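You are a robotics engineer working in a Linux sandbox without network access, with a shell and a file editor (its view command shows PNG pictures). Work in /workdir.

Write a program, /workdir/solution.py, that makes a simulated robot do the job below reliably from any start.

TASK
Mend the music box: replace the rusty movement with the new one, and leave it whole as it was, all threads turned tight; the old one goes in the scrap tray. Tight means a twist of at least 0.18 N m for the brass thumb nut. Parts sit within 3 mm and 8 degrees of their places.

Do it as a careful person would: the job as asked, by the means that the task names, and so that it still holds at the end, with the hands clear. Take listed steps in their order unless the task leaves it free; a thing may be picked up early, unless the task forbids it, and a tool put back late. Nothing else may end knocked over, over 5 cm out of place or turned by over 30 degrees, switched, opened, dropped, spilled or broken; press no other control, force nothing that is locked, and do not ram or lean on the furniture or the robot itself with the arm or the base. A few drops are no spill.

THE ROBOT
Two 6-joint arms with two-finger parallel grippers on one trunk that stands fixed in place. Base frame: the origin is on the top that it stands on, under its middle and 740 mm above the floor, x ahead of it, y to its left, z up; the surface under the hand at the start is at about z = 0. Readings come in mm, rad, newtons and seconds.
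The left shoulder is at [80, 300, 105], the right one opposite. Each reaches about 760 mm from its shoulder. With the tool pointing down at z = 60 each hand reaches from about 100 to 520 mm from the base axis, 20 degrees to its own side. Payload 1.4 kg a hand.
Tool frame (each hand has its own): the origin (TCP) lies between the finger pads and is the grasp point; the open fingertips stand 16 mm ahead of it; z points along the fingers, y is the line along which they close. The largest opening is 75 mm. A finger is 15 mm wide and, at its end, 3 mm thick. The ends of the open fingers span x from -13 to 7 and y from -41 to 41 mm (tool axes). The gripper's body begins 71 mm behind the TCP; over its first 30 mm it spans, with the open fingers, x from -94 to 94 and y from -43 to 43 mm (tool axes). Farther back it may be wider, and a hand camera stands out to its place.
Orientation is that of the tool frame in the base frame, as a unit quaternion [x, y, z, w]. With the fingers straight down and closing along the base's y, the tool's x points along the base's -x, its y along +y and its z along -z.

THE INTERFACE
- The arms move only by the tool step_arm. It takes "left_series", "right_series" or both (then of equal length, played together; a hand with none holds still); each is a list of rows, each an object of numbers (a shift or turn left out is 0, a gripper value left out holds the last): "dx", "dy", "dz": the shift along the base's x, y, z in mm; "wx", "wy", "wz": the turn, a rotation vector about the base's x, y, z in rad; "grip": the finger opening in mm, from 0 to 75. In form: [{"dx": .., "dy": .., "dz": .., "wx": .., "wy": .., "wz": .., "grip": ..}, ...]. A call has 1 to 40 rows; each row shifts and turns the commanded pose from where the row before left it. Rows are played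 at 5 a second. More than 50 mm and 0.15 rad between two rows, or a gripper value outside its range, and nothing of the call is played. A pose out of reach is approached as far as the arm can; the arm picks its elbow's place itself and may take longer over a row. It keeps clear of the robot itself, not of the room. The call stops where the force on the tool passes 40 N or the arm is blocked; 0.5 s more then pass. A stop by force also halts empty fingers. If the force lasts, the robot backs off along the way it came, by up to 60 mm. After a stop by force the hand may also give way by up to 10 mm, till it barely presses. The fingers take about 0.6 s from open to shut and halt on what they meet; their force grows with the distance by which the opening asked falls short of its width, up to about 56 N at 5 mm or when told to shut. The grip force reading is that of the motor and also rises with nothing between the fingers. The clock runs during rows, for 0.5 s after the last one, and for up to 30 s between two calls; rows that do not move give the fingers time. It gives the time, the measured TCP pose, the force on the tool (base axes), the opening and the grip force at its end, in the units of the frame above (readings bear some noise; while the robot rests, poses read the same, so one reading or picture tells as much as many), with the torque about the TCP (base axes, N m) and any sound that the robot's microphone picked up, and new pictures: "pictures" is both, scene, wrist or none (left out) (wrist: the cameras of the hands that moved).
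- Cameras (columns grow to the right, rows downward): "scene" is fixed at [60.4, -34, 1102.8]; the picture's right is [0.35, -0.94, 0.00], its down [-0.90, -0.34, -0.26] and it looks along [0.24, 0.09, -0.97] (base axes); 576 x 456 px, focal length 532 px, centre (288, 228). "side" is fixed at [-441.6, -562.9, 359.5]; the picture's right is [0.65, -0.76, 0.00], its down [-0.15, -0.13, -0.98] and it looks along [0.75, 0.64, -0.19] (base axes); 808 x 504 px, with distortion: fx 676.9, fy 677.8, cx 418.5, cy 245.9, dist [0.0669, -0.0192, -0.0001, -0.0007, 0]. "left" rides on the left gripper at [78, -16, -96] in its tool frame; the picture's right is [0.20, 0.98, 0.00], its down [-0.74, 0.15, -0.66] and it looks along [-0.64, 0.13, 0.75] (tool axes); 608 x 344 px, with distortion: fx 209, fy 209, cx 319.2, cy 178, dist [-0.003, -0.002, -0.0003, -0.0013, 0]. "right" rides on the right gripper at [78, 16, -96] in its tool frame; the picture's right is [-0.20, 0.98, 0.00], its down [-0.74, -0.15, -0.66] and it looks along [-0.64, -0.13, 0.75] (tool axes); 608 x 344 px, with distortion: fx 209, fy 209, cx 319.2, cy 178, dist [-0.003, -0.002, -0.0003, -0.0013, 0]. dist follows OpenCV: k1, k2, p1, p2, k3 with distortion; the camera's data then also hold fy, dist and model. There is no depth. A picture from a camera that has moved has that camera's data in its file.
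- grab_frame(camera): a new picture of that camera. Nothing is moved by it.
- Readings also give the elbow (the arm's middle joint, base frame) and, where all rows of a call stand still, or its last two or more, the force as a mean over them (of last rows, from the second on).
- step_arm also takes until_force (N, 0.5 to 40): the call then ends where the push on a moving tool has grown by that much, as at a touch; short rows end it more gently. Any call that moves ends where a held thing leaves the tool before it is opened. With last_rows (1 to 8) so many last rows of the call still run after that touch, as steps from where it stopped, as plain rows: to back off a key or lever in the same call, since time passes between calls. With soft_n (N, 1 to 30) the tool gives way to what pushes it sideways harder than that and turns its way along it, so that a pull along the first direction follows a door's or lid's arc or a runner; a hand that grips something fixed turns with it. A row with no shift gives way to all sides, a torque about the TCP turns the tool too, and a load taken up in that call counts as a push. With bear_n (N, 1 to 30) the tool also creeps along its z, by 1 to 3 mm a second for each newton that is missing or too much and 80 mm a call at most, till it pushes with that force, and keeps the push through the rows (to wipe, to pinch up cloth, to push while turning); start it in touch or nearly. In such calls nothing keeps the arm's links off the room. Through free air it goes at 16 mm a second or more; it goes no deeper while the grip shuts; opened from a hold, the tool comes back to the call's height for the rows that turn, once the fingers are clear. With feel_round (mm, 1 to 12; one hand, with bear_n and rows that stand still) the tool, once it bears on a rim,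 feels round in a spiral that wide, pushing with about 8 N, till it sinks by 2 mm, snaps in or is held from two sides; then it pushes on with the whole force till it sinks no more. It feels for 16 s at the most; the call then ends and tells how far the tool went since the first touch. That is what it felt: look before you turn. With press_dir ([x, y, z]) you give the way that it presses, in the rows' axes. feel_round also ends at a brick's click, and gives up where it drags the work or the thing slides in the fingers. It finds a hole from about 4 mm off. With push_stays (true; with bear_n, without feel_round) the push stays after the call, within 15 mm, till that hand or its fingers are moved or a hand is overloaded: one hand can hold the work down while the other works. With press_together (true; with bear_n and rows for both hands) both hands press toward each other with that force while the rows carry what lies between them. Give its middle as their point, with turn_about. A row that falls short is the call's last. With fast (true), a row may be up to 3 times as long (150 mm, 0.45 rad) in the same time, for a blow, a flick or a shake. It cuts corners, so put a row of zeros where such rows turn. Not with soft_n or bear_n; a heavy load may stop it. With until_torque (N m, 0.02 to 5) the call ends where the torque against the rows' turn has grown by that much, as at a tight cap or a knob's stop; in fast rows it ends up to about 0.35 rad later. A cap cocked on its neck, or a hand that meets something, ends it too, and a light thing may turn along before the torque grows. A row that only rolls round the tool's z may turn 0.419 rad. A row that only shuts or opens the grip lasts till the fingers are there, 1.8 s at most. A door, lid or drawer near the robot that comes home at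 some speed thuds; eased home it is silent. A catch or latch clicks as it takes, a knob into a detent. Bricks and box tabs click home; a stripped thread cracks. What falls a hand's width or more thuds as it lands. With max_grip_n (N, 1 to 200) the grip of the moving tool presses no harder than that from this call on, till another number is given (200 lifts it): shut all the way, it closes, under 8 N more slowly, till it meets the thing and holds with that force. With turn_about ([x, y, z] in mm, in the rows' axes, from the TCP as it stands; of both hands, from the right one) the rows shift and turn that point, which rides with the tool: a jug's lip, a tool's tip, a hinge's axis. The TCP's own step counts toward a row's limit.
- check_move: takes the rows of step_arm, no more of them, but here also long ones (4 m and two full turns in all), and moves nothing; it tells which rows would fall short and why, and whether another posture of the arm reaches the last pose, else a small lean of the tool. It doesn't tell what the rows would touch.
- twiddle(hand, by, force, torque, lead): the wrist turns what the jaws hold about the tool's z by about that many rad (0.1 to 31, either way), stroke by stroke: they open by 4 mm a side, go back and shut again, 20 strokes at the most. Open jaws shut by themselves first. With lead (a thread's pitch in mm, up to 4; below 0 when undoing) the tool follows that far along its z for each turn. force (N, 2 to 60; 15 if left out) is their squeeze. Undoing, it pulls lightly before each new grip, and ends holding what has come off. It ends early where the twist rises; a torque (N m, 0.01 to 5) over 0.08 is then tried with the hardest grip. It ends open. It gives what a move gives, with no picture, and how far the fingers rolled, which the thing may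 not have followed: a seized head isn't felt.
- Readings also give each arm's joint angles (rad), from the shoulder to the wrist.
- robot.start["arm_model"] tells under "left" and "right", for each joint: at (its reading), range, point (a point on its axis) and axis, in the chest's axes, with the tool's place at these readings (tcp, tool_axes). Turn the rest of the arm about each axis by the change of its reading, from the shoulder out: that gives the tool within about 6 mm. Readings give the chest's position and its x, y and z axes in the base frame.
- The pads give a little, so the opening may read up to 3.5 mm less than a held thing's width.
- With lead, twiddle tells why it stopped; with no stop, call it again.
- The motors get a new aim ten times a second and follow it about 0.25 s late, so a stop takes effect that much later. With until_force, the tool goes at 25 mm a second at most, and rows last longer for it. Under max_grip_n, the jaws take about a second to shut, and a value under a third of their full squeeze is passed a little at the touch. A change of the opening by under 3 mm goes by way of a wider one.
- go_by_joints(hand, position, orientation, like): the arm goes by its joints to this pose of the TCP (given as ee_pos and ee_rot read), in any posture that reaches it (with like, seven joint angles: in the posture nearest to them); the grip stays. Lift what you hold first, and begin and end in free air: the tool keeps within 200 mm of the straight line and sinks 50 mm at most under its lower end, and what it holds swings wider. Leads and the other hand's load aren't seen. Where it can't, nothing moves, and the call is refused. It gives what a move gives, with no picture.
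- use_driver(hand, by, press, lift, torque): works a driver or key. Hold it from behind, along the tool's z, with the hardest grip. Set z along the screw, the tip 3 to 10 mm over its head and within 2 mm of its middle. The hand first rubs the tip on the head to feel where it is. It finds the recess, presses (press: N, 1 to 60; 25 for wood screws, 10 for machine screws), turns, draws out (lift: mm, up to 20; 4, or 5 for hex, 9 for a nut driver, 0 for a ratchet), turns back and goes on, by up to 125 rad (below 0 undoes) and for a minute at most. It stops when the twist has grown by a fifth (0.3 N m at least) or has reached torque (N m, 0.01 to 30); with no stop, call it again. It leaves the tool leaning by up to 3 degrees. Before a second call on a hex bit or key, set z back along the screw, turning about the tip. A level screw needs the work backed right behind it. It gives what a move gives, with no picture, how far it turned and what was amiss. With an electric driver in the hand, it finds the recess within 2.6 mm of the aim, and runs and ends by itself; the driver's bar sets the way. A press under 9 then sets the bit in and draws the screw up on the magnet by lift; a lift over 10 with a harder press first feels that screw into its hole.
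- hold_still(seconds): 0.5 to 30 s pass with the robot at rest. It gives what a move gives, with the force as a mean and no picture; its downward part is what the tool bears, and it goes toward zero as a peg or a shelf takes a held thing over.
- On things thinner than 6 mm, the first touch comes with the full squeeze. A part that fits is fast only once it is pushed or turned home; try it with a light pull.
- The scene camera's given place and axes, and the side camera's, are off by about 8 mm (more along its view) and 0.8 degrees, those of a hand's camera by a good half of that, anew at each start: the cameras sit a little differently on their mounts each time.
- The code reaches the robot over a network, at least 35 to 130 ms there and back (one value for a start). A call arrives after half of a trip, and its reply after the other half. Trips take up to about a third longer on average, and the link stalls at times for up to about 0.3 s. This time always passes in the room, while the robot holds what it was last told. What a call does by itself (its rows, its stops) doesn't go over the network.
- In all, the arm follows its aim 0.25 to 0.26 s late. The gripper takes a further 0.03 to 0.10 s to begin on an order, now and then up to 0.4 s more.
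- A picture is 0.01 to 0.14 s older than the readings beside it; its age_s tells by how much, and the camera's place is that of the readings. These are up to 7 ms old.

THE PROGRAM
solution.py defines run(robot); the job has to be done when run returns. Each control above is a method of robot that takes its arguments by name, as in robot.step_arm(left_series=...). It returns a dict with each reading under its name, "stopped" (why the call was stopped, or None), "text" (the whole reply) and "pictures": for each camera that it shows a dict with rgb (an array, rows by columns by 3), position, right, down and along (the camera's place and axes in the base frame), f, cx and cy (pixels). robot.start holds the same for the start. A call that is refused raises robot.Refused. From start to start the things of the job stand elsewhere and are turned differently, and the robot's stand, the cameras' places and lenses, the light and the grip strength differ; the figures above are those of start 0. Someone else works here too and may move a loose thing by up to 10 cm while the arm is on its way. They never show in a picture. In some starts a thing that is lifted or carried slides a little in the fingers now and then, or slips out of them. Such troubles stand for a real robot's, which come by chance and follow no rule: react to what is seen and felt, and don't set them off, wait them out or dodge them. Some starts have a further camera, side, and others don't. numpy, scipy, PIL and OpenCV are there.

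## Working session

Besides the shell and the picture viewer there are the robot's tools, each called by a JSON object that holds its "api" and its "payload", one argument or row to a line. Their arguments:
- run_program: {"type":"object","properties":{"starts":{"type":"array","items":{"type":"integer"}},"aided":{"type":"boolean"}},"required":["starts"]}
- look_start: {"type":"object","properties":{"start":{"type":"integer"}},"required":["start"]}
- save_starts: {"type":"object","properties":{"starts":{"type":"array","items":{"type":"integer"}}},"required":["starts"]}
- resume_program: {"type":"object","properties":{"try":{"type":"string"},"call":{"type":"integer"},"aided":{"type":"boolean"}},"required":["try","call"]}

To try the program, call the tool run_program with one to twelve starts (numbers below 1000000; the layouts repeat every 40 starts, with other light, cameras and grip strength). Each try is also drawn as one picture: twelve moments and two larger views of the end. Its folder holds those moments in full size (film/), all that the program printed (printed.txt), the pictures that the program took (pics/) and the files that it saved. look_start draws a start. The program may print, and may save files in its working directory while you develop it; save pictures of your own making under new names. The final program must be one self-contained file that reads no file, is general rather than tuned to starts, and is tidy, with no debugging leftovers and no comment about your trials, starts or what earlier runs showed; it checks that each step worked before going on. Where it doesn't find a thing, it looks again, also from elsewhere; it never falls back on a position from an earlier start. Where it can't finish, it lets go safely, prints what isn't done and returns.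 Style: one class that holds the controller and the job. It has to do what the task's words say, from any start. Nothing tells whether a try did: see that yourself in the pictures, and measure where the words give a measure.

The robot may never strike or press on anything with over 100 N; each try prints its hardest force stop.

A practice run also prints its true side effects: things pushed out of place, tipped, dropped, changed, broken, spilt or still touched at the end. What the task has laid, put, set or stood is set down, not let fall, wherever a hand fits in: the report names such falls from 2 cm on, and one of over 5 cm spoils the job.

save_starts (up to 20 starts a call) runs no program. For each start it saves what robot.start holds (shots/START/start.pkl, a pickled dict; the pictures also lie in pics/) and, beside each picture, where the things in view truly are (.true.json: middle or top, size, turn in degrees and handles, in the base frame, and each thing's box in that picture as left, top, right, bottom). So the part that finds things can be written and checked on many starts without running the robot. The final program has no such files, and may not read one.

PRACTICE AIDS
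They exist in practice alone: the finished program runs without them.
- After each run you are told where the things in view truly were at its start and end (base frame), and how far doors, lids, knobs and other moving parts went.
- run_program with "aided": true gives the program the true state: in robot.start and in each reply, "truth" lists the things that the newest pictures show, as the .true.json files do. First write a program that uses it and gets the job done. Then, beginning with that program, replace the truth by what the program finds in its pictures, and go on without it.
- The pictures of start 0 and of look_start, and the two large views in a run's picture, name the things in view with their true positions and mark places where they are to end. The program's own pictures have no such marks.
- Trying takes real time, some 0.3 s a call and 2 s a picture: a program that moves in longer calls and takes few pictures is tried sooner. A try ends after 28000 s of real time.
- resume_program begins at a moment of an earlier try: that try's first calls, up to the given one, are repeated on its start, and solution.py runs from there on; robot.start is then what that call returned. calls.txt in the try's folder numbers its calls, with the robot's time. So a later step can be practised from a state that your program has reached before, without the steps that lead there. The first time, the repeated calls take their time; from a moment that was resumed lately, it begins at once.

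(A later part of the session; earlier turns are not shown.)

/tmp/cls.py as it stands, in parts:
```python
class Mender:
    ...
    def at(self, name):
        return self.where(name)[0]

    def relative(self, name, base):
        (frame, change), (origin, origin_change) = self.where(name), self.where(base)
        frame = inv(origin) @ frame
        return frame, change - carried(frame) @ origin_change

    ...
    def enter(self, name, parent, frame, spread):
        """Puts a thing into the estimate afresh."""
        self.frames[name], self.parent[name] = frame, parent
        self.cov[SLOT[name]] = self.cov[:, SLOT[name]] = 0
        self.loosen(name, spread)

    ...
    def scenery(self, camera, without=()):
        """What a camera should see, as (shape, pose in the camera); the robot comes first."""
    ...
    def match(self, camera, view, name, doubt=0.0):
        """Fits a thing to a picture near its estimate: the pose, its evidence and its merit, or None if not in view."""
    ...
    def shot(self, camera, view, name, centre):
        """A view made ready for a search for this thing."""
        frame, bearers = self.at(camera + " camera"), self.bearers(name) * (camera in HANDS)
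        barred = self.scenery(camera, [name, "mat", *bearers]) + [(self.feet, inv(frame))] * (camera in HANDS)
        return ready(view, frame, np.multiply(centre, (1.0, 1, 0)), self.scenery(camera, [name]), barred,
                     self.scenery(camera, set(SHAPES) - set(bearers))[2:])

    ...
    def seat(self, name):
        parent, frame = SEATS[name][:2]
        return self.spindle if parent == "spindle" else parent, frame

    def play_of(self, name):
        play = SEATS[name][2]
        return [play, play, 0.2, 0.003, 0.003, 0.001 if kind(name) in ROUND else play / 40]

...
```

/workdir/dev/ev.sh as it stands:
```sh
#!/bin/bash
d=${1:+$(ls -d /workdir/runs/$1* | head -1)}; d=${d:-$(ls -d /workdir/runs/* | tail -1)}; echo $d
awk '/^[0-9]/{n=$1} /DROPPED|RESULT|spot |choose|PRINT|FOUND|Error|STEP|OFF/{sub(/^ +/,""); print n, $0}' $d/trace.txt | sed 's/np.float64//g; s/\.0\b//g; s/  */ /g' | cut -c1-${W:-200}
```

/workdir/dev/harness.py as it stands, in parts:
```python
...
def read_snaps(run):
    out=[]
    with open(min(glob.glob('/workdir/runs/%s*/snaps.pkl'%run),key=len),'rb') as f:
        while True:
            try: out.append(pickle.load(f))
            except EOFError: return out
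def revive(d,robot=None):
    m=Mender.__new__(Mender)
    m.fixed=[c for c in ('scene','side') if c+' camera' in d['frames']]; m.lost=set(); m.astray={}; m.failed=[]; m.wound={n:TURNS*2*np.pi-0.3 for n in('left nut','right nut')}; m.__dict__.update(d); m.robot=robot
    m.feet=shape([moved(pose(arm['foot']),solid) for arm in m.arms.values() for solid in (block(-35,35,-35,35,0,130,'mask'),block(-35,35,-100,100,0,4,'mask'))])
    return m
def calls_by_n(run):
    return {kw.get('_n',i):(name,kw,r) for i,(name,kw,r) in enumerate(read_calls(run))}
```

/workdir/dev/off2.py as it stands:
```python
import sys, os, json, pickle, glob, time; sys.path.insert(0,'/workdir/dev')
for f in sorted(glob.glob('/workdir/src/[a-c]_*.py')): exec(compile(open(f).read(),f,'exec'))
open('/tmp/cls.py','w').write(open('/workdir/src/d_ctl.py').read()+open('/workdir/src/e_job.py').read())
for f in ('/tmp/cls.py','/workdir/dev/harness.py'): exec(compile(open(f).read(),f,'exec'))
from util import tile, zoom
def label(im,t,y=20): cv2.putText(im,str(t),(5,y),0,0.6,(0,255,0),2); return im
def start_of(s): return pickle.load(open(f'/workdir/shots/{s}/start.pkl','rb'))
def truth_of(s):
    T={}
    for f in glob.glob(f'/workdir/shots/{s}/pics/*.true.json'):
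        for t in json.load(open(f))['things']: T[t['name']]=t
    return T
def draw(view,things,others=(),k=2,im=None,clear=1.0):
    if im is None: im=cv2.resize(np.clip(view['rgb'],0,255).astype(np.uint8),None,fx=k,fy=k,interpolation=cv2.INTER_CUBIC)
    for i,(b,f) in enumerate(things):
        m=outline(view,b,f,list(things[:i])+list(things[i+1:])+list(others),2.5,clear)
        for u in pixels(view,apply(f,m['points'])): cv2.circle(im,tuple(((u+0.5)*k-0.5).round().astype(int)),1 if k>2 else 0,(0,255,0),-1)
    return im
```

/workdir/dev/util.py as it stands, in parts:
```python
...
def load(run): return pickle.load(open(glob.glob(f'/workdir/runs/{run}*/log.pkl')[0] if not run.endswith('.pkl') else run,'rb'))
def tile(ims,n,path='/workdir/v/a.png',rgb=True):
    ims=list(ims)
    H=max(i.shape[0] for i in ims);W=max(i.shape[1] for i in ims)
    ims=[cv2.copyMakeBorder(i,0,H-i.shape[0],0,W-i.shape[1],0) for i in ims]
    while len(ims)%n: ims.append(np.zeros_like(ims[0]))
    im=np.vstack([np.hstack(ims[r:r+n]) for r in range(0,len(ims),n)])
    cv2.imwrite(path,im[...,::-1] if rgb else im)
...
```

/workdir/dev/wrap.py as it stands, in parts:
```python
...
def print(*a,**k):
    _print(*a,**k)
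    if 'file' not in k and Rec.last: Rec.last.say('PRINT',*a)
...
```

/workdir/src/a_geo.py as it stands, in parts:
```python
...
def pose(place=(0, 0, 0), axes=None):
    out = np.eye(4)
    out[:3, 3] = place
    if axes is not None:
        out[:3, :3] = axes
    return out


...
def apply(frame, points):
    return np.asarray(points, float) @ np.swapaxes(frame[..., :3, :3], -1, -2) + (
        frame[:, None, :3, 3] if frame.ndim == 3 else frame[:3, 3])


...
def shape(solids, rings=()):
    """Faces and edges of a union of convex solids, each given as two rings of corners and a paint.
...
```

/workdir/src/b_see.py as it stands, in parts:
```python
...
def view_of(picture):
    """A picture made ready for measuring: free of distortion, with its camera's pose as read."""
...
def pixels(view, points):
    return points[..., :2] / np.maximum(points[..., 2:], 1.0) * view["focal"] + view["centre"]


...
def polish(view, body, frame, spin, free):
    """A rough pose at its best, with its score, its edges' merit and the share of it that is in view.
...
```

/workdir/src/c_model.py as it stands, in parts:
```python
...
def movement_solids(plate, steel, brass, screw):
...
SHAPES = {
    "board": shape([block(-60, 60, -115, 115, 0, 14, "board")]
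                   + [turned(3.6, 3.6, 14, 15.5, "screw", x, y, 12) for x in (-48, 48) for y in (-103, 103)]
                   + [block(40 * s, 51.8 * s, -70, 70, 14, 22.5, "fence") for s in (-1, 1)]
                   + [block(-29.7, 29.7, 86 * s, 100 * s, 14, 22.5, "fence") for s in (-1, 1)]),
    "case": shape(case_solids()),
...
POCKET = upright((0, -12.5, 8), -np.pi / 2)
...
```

```bash
cd /workdir; export OMP_NUM_THREADS=1 OPENBLAS_NUM_THREADS=1; W=150 dev/ev.sh | uniq -f1 | tail -n +61 | grep -av "choose\|FOUND" | head -40; cat > /tmp/f.py <<'EOF'
exec(open('/workdir/dev/off2.py').read())
run='040_start50'; C=calls_by_n(run); S=read_snaps(run); name='rusty movement'
L=open('/workdir/runs/040_start50/trace.txt').read().split('\n'); ends=[]; n=0
for l in L:
    if l[:1].isdigit(): n=int(l.split()[0])
    if 'spot left rusty' in l or 'spot right rusty' in l: ends.append(n)
done=set()
for e in ends:
    ns=[k for k in (e-4,e-2,e) if C[k][0]=='grab_frame']
    if len(ns)<3 or C[e-6][0]=='grab_frame' and C[e-5][0]!='step_arm' or e in done: continue
    done.add(e); out=[]
    for k in ns:
        m=revive(pickle.loads(pickle.dumps([s for s in S if s[0]<=k][-1][2]))); cam=C[k][1]['camera']; v=view_of(C[k][2]['pictures'][cam])
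        m.enter(name,*m.seat(name),m.play_of(name)); f=m.match(cam,v,name); out.append('%.2f'%f[3] if f else '-')
    t=[(x['centre'],x['yaw'],x.get('tilt')) for k in ns for x in C[k][2].get('truth',[]) if x['name']==name][-1:]
    print(e,*out,t,flush=True)
EOF
timeout 200 python3 /tmp/f.py
```

```text
470 spot left rusty movement True top 0.39,0.29/2 0.37,0.29/7 cpu 1419 [232. 19. 32.] -89 tilt 2 truth [([239, 17, 59], -90, 0)]
507 RESULT rusty movement [([241, 17, 59], -90, 0, 22)] t 341 cpu 968
517 DROPPED rusty movement (8, 8, 12)
524 spot left rusty movement True top 0.51,0.36/18 0.40,0.41/5 cpu 1662 [233. 15. 21.] -88 tilt 5 truth [([242, 35, 64], -97, 4)]
526 spot left rusty movement True top 0.37,0.23/6 0.33,0.20/29 cpu 1671 [234. 16. 23.] -91 tilt 6 truth [([242, 35, 64], -97, 4)]
533 spot left rusty movement True top 0.45,0.36/5 0.41,0.34/43 cpu 1901 [230. 14. 27.] -89 tilt 5 truth [([242, 35, 64], -97, 4)]
535 spot left rusty movement True top 0.42,0.13/6 0.34,0.20/100 cpu 1910 [237. 14. 25.] -91 tilt 9 truth [([242, 35, 64], -97, 4)]
542 spot left rusty movement True top 0.45,0.30/4 0.42,0.34/44 cpu 2145 [233. 15. 23.] -89 tilt 4 truth [([242, 35, 64], -97, 4)]
544 spot left rusty movement False top 0.32,0.20/10 0.33,0.16/14 cpu 2154 truth [([242, 35, 64], -97, 4)]
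551 spot left rusty movement True top 0.46,0.24/43 0.42,0.29/5 cpu 2390 [232. 15. 21.] -87 tilt 7 truth [([242, 35, 64], -97, 4)]
553 spot left rusty movement True top 0.35,0.41/24 0.40,0.26/7 cpu 2400 [234. 20. 24.] -88 tilt 6 truth [([242, 35, 64], -97, 4)]
568 PRINT Trying again: the fingers didn't close on the rusty movement
625 PRINT Trying again: the rusty movement doesn't go in
675 RESULT rusty movement [([240, 17, 59], -90, 0, 22)] t 451 cpu 985
684 DROPPED rusty movement (-25, 20, 20)
691 spot left rusty movement False top 0.36,0.40/3 0.47,0.22/98 cpu 2650 truth [([240, 65, 63], -97, 9)]
691 spot left rusty movement True top 0.46,0.29/56 0.36,0.40/3 cpu 3079 [ 371. -133. 19.] 62 tilt 56 truth [([240, 65, 63], -97, 9)]
694 spot left rusty movement True top 0.40,0.09/48 0.40,0.09/27 cpu 3083 [ 370. -136. 20.] 58 tilt 51 truth [([240, 65, 63], -97, 9)]
701 spot left rusty movement False top 0.43,0.25/16 0.41,0.27/36 cpu 3278 truth [([240, 65, 63], -97, 9)]
701 spot left rusty movement True top 0.42,0.25/57 0.53,0.11/89 cpu 3688 [ 347. -125. 34.] -121 tilt 89 truth [([240, 65, 63], -97, 9)]
704 spot right rusty movement False top 0.26,0.10/88 0.26,0.09/85 cpu 3693 truth [([240, 65, 63], -97, 9)]
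712 spot right rusty movement False top 0.44,0.35/6 0.39,0.26/9 cpu 3894 truth [([240, 65, 63], -97, 9)]
712 spot right rusty movement False top 0.44,0.29/5 0.38,0.27/7 cpu 4294 truth [([240, 65, 63], -97, 9)]
715 spot scene rusty movement False top 0.13,0.00/90 0.12,0.00/0 cpu 4362 truth [([240, 65, 63], -97, 9)]
715 spot side rusty movement False top 0.35,0.14/98 0.32,0.18/97 cpu 4409 truth [([240, 65, 63], -97, 9)]
715 PRINT Trying again: the rusty movement can't be found
723 spot right rusty movement False top 0.45,0.34/6 0.40,0.28/5 cpu 4609 truth [([240, 65, 63], -97, 9)]
723 spot right rusty movement False top 0.46,0.28/6 0.40,0.27/9 cpu 5025 truth [([240, 65, 63], -97, 9)]
726 spot scene rusty movement False top 0.13,0.00/96 0.15,0.00/86 cpu 5092 truth [([240, 65, 63], -97, 9)]
726 spot side rusty movement False top 0.33,0.17/100 0.32,0.17/97 cpu 5139 truth [([240, 65, 63], -97, 9)]
726 PRINT Trying again: the rusty movement can't be found
734 spot right rusty movement False top 0.45,0.39/6 0.36,0.32/10 cpu 5350 truth [([240, 65, 63], -97, 9)]
734 spot right rusty movement False top 0.45,0.33/6 0.37,0.29/10 cpu 5760 truth [([240, 65, 63], -97, 9)]
737 spot scene rusty movement False top 0.13,0.00/96 0.12,0.00/0 cpu 5834 truth [([240, 65, 63], -97, 9)]
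737 spot side rusty movement False top 0.33,0.21/98 0.31,0.21/96 cpu 5880 truth [([240, 65, 63], -97, 9)]
737 PRINT Trying again: the rusty movement can't be found
745 spot right rusty movement False top 0.41,0.13/117 0.41,0.12/12 cpu 6082 truth [([240, 65, 63], -97, 9)]
745 spot right rusty movement False top 0.45,0.29/5 0.39,0.26/6 cpu 6495 truth [([240, 65, 63], -97, 9)]
748 spot scene rusty movement False top 0.13,0.00/96 0.14,0.00/89 cpu 6566 truth [([240, 65, 63], -97, 9)]
748 spot side rusty movement False top 0.33,0.17/100 0.32,0.18/97 cpu 6619 truth [([240, 65, 63], -97, 9)]
428 0.23 0.18 0.23 [([239.0, 17.0, 59.0], -90.0, 0)]
430 0.18 0.23 0.14 [([239.0, 17.0, 59.0], -90.0, 0)]
437 0.24 0.14 0.20 [([239.0, 17.0, 59.0], -90.0, 0)]
439 0.14 0.20 0.17 [([239.0, 17.0, 59.0], -90.0, 0)]
446 0.27 0.18 0.23 [([239.0, 17.0, 59.0], -90.0, 0)]
448 0.18 0.23 0.15 [([239.0, 17.0, 59.0], -90.0, 0)]
452 0.15 0.26 0.20 [([239.0, 17.0, 59.0], -90.0, 0)]
459 0.27 0.14 0.23 [([239.0, 17.0, 59.0], -90.0, 0)]
461 0.14 0.23 0.18 [([239.0, 17.0, 59.0], -90.0, 0)]
468 0.25 0.14 0.22 [([239.0, 17.0, 59.0], -90.0, 0)]
470 0.14 0.22 0.15 [([239.0, 17.0, 59.0], -90.0, 0)]
524 0.03 0.06 0.10 [([242.0, 35.0, 64.0], -97.0, 4)]
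526 0.06 0.10 0.10 [([242.0, 35.0, 64.0], -97.0, 4)]
533 0.07 0.06 0.11 [([242.0, 35.0, 64.0], -97.0, 4)]
535 0.06 0.11 0.10 [([242.0, 35.0, 64.0], -97.0, 4)]
542 0.02 0.07 0.12 [([242.0, 35.0, 64.0], -97.0, 4)]
544 0.07 0.12 0.11 [([242.0, 35.0, 64.0], -97.0, 4)]
551 0.01 0.06 0.11 [([242.0, 35.0, 64.0], -97.0, 4)]
553 0.06 0.11 0.06 [([242.0, 35.0, 64.0], -97.0, 4)]
691 0.01 0.03 0.36 [([240.0, 65.0, 63.0], -97.0, 9)]
701 0.02 0.06 0.36 [([240.0, 65.0, 63.0], -97.0, 9)]
712 0.10 0.05 0.05 [([240.0, 65.0, 63.0], -97.0, 9)]
723 0.01 0.07 0.05 [([240.0, 65.0, 63.0], -97.0, 9)]
734 0.14 0.08 0.04 [([240.0, 65.0, 63.0], -97.0, 9)]
745 0.00 0.08 0.05 [([240.0, 65.0, 63.0], -97.0, 9)]
```

```bash
cd /workdir; export OMP_NUM_THREADS=1 OPENBLAS_NUM_THREADS=1; cat > /tmp/f.py <<'EOF'
exec(open('/workdir/dev/off2.py').read())
run='040_start50'; C=calls_by_n(run); S=read_snaps(run); name='rusty movement'; ims=[]; keep={}
for k in (424,426,428,520,522,524,687,689,691):
    d=[s for s in S if s[0]<=k][-1][2]; keep[k]=(d,C[k])
    m=revive(pickle.loads(pickle.dumps(d))); cam=C[k][1]['camera']; v=view_of(C[k][2]['pictures'][cam]); m.enter(name,*m.seat(name),m.play_of(name))
    f=m.relative(name,cam+' camera')[0]; u=pixels(v,apply(f,(0,0,20))); im=draw(v,[(SHAPES[name],f)] if k<500 else [],m.scenery(cam,[name]),k=3)
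    x,y=np.clip((u*3-(250,170)).astype(int),0,(1824-500,1032-340)); ims.append(label(im[y:y+340,x:x+500].copy(),k))
pickle.dump(keep,open('/tmp/rusty.pkl','wb')); tile(ims,3)
EOF
timeout 200 python3 /tmp/f.py
```

```text
(no output)
```

View /workdir/v/a.png

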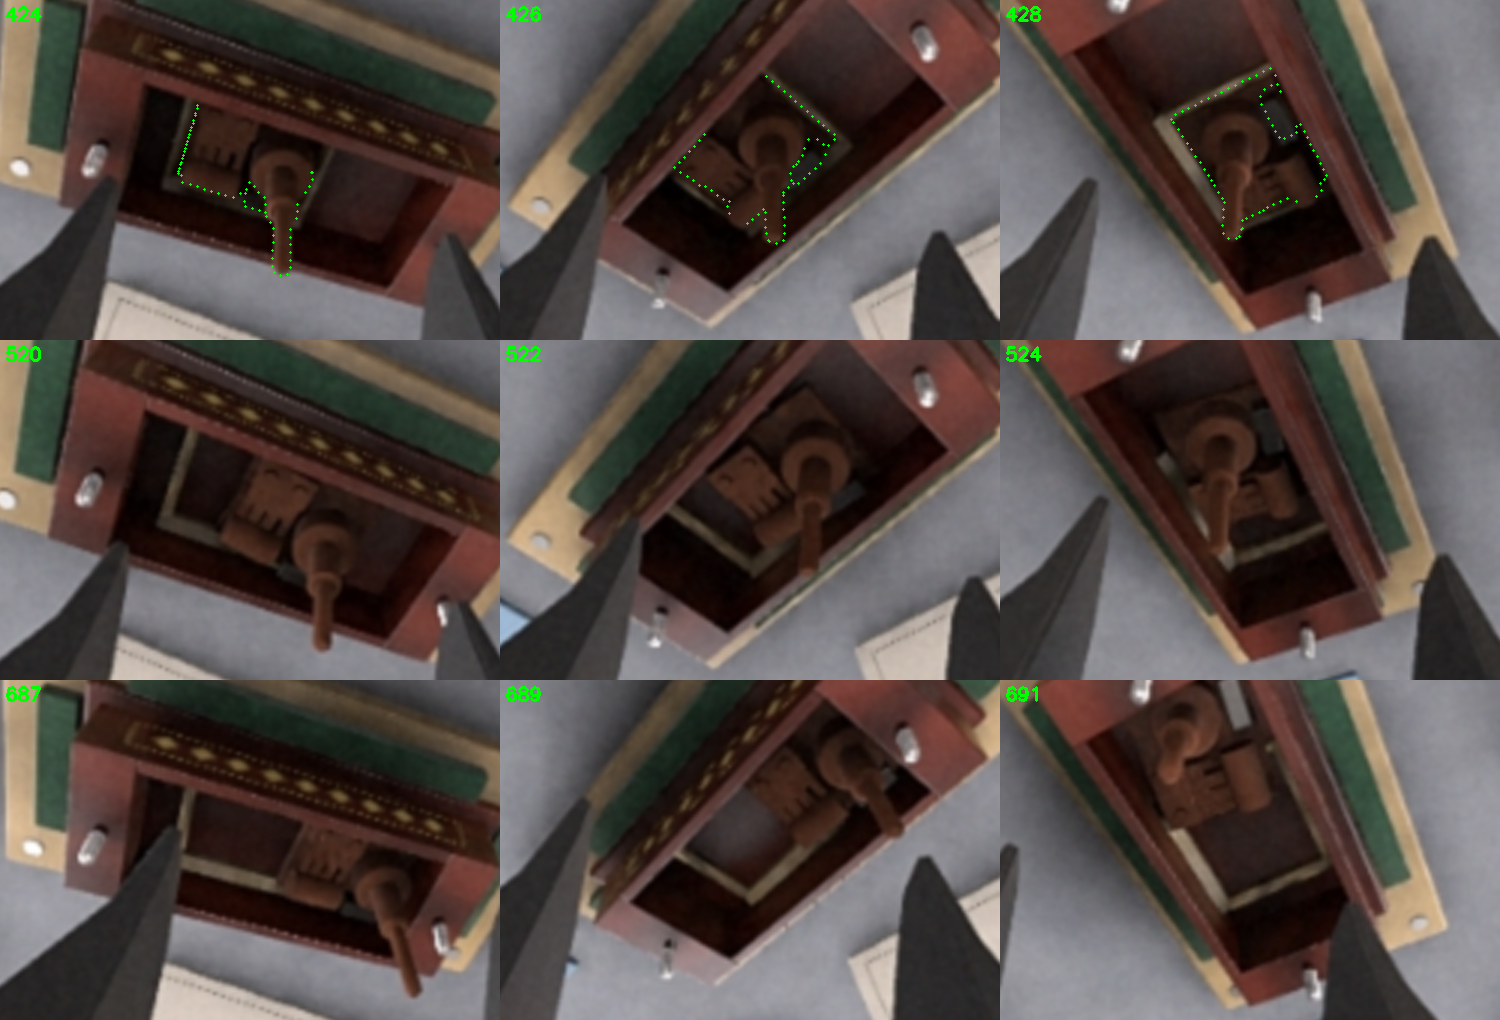

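```bash
cd /workdir; export OMP_NUM_THREADS=1 OPENBLAS_NUM_THREADS=1; cat > /tmp/f.py <<'EOF'
exec(open('/workdir/dev/off2.py').read())
keep=pickle.load(open('/tmp/rusty.pkl','rb')); name='rusty movement'; mode=sys.argv[1]
if mode=='b':
    PLAIN=tuple(p for p in PLAIN if p!='rust'); SHAPES[name]=shape(movement_solids('rust','rust','rust','rust'))
for ks,true in (((424,426,428),0),((520,522,524),18),((687,689,691),48)):
    shots=[]
    for k in ks:
        d,c=keep[k]; m=revive(pickle.loads(pickle.dumps(d))); shots.append(m.shot('left',view_of(c[2]['pictures']['left']),name,m.astray[name]))
    out=[]; t=time.process_time()
    for y in range(-18,49,6):
        f=m.at('case')@pose((0,y,0 if y==0 else 5))@POCKET
        G=np.array([polish(s,SHAPES[name],f,0.08,False)[1] for s in shots]); sc,me=G[:,2]@G[:,:2]/max(G[:,2].sum(),1.5)
        out.append('%d:%.2f,%.2f'%(y,sc,me))
    print(mode,true,*out,'share',G[:,2],'cpu %.0f'%(time.process_time()-t),flush=True)
EOF
(timeout 250 python3 /tmp/f.py a > /tmp/s0.txt 2>&1 & timeout 250 python3 /tmp/f.py b > /tmp/s1.txt 2>&1; wait); cat /tmp/s0.txt /tmp/s1.txt
```

```text
a 0 -18:0.38,0.21 -12:0.39,0.21 -6:0.41,0.15 0:0.34,0.14 6:0.36,0.14 12:0.36,0.15 18:0.28,0.06 24:0.26,0.04 30:0.23,0.02 36:0.23,0.04 42:0.24,0.04 48:0.26,0.05 share [0.69 0.56 0.69] cpu 1
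a 18 -18:0.33,0.17 -12:0.35,0.16 -6:0.37,0.14 0:0.39,0.13 6:0.36,0.20 12:0.37,0.15 18:0.38,0.16 24:0.38,0.16 30:0.35,0.16 36:0.26,0.05 42:0.27,0.05 48:0.27,0.05 share [0.73 0.54 0.7 ] cpu 1
a 48 -18:0.29,0.09 -12:0.30,0.11 -6:0.31,0.14 0:0.29,0.09 6:0.27,0.12 12:0.27,0.14 18:0.27,0.15 24:0.26,0.05 30:0.26,0.06 36:0.26,0.06 42:0.30,0.16 48:0.32,0.16 share [0.68 0.5  0.69] cpu 1
b 0 -18:0.41,0.18 -12:0.43,0.21 -6:0.44,0.14 0:0.40,0.22 6:0.41,0.27 12:0.41,0.21 18:0.38,0.09 24:0.38,0.07 30:0.37,0.07 36:0.37,0.09 42:0.35,0.07 48:0.35,0.05 share [0.85 0.86 0.85] cpu 2
b 18 -18:0.40,0.09 -12:0.41,0.09 -6:0.42,0.10 0:0.39,0.10 6:0.39,0.19 12:0.40,0.24 18:0.42,0.24 24:0.42,0.24 30:0.39,0.15 36:0.38,0.07 42:0.38,0.06 48:0.38,0.07 share [0.86 0.84 0.87] cpu 2
b 48 -18:0.36,0.08 -12:0.36,0.08 -6:0.36,0.06 0:0.34,0.06 6:0.33,0.09 12:0.33,0.11 18:0.32,0.10 24:0.32,0.09 30:0.32,0.08 36:0.33,0.12 42:0.35,0.13 48:0.35,0.14 share [0.66 0.76 0.83] cpu 2
```

```bash
cd /workdir; cat dev/final.sh; wc -l src/*; ls dev/old; diff -r src dev/old/src_036 | head -150
```

```text
#!/bin/bash
cd /workdir; (cat src/[a-e]_*.py; printf '\n\ndef run(robot):\n    Mender(robot).mend()\n') > solution.py; python3 -m py_compile solution.py; wc -l solution.py; md5sum solution.py
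  240 src/a_geo.py
  254 src/b_see.py
  225 src/c_model.py
  412 src/d_ctl.py
  602 src/e_job.py
 1733 total
ctl.py
final_037.py
harness.py
model.py
off.py
src_018
src_020
src_024
src_031
src_036
vis.py
diff -r src/b_see.py dev/old/src_036/b_see.py
126,131d125
< def mean_shown(view, values, uv):
<     """Means over the points that lie in the picture, where masked ones count as nothing."""
<     shown = inside(view, uv, 2)
<     return (values * shown * sample(view["mask"], uv)).sum(1) / np.maximum(shown.sum(1), 0.6 * shown.shape[1])
< 
< 
144c138,139
<     return np.sqrt(mean_shown(view, edges, uv) * mean_shown(view, faces, within) / (utmost(marks["change"]) * utmost(marks["colour"])))
---
>     return np.sqrt((edges * sample(view["mask"], uv)).mean(1) * (faces * sample(view["mask"], within)).mean(1)
>                    / (utmost(marks["change"]) * utmost(marks["colour"])))
diff -r src/d_ctl.py dev/old/src_036/d_ctl.py
18d17
<         self.fixed = [camera for camera in ("scene", "side") if camera in robot.start["pictures"]]
224,237c223,234
<     def survey(self, camera, view, names):
<         """Looks for these things all over the table, and gives those that it didn't find."""
<         missing = []
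<         for name in names:
<             body, centre, reach, yaws = SURVEY[name]
<             if not self.spot(camera, [self.shot(camera, view, name, centre)], name, body,
<                              [upright((0, 0, 0), yaw) for yaw in yaws], centre, reach, 0.2 if name == "leaflet" else 0.35):
<                 missing.append(name)
<             elif name == "board":
<                 self.enter("case", "board", CASE, [0.8, 0.8, 0.05, 0.001, 0.001, 0.01])
<                 for part in SEATS:
<                     if part != "new movement":
<                         self.enter(part, *self.seat(part), self.play_of(part))
<         return missing
---
>     def survey(self, views):
>         for camera, view in views.items():
>             for name, (body, centre, reach, yaws) in SURVEY.items():
>                 if name not in self.frames:
>                     self.spot(camera, [self.shot(camera, view, name, centre)], name, body,
>                               [upright((0, 0, 0), yaw) for yaw in yaws], centre, reach, 0.2 if name == "leaflet" else 0.35)
>                     if name == "board" and name in self.frames:
>                         self.enter("case", "board", CASE, [0.8, 0.8, 0.05, 0.001, 0.001, 0.01])
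>                         for part in SEATS:
>                             if part != "new movement":
>                                 self.enter(part, *self.seat(part), self.play_of(part))
>         return [name for name in SURVEY if name not in self.frames]
diff -r src/e_job.py dev/old/src_036/e_job.py
195c195
<             views = {camera: self.picture(camera) for camera in self.fixed}
---
>             views = {camera: self.picture(camera) for camera in ("scene", "side") if camera + " camera" in self.frames}
540,542c540,541
<         """Finds what the hands have to avoid, takes them out of the view, and then finds everything."""
<         missing = self.survey("scene", view_of(self.robot.start["pictures"]["scene"]), ["board", "leaflet"])
<         missing = [name for name in SURVEY if name != "board" or name in missing]
---
>         missing = self.survey({camera: view_of(picture) for camera, picture in self.robot.start["pictures"].items()
>                                if camera == "scene"})
545,547c544,545
<         self.frames.pop("leaflet", None)
<         for camera in self.fixed:
<             missing = missing and self.survey(camera, self.picture(camera), missing)
---
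>         if missing:
>             missing = self.survey({camera: self.picture(camera) for camera in ("scene", "side") if camera + " camera" in self.frames})
```

```bash
cd /workdir; cp -r src dev/old/src_041; dev/final.sh; cp solution.py dev/old/final_041.py; grep -n "open(\|pickle\|truth\|import " solution.py; grep -n "#" solution.py | head -60
```

```text
1737 solution.py
6f4ae3231100d6825e6608c7422035b0  solution.py
1:import functools
3:import cv2
4:import numpy as np
5:from scipy.spatial.transform import Rotation
7:# ---------------------------------------------------------------- poses
102:# ---------------------------------------------------------------- shapes
243:# ---------------------------------------------------------------- finding shapes in pictures
497:# ---------------------------------------------------------------- the arms
590:# ---------------------------------------------------------------- the things
640:# How a part is held: the grasp point on it, the opening to come with, the squeeze, and the width that then reads.
648:# Where a part belongs: what it sits on, its pose there, its play, and the heights at which it has to find its way in.
663:# What the fixed cameras look for: its shape, the middle and half widths of the area, and the yaws to try.
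670:# The estimate has six numbers for each of these: joint errors, joint play, and the poses of cameras and things.
753:    # ------------------------------------------------------------ the estimate
841:    # ------------------------------------------------------------ seeing
988:    # ------------------------------------------------------------ moving
1133:    # ------------------------------------------------------------ planning
1279:    # ------------------------------------------------------------ finding loose things
1332:    # ------------------------------------------------------------ taking and leaving parts
1549:    # ------------------------------------------------------------ the thumb nuts
1668:    # ------------------------------------------------------------ the job
```

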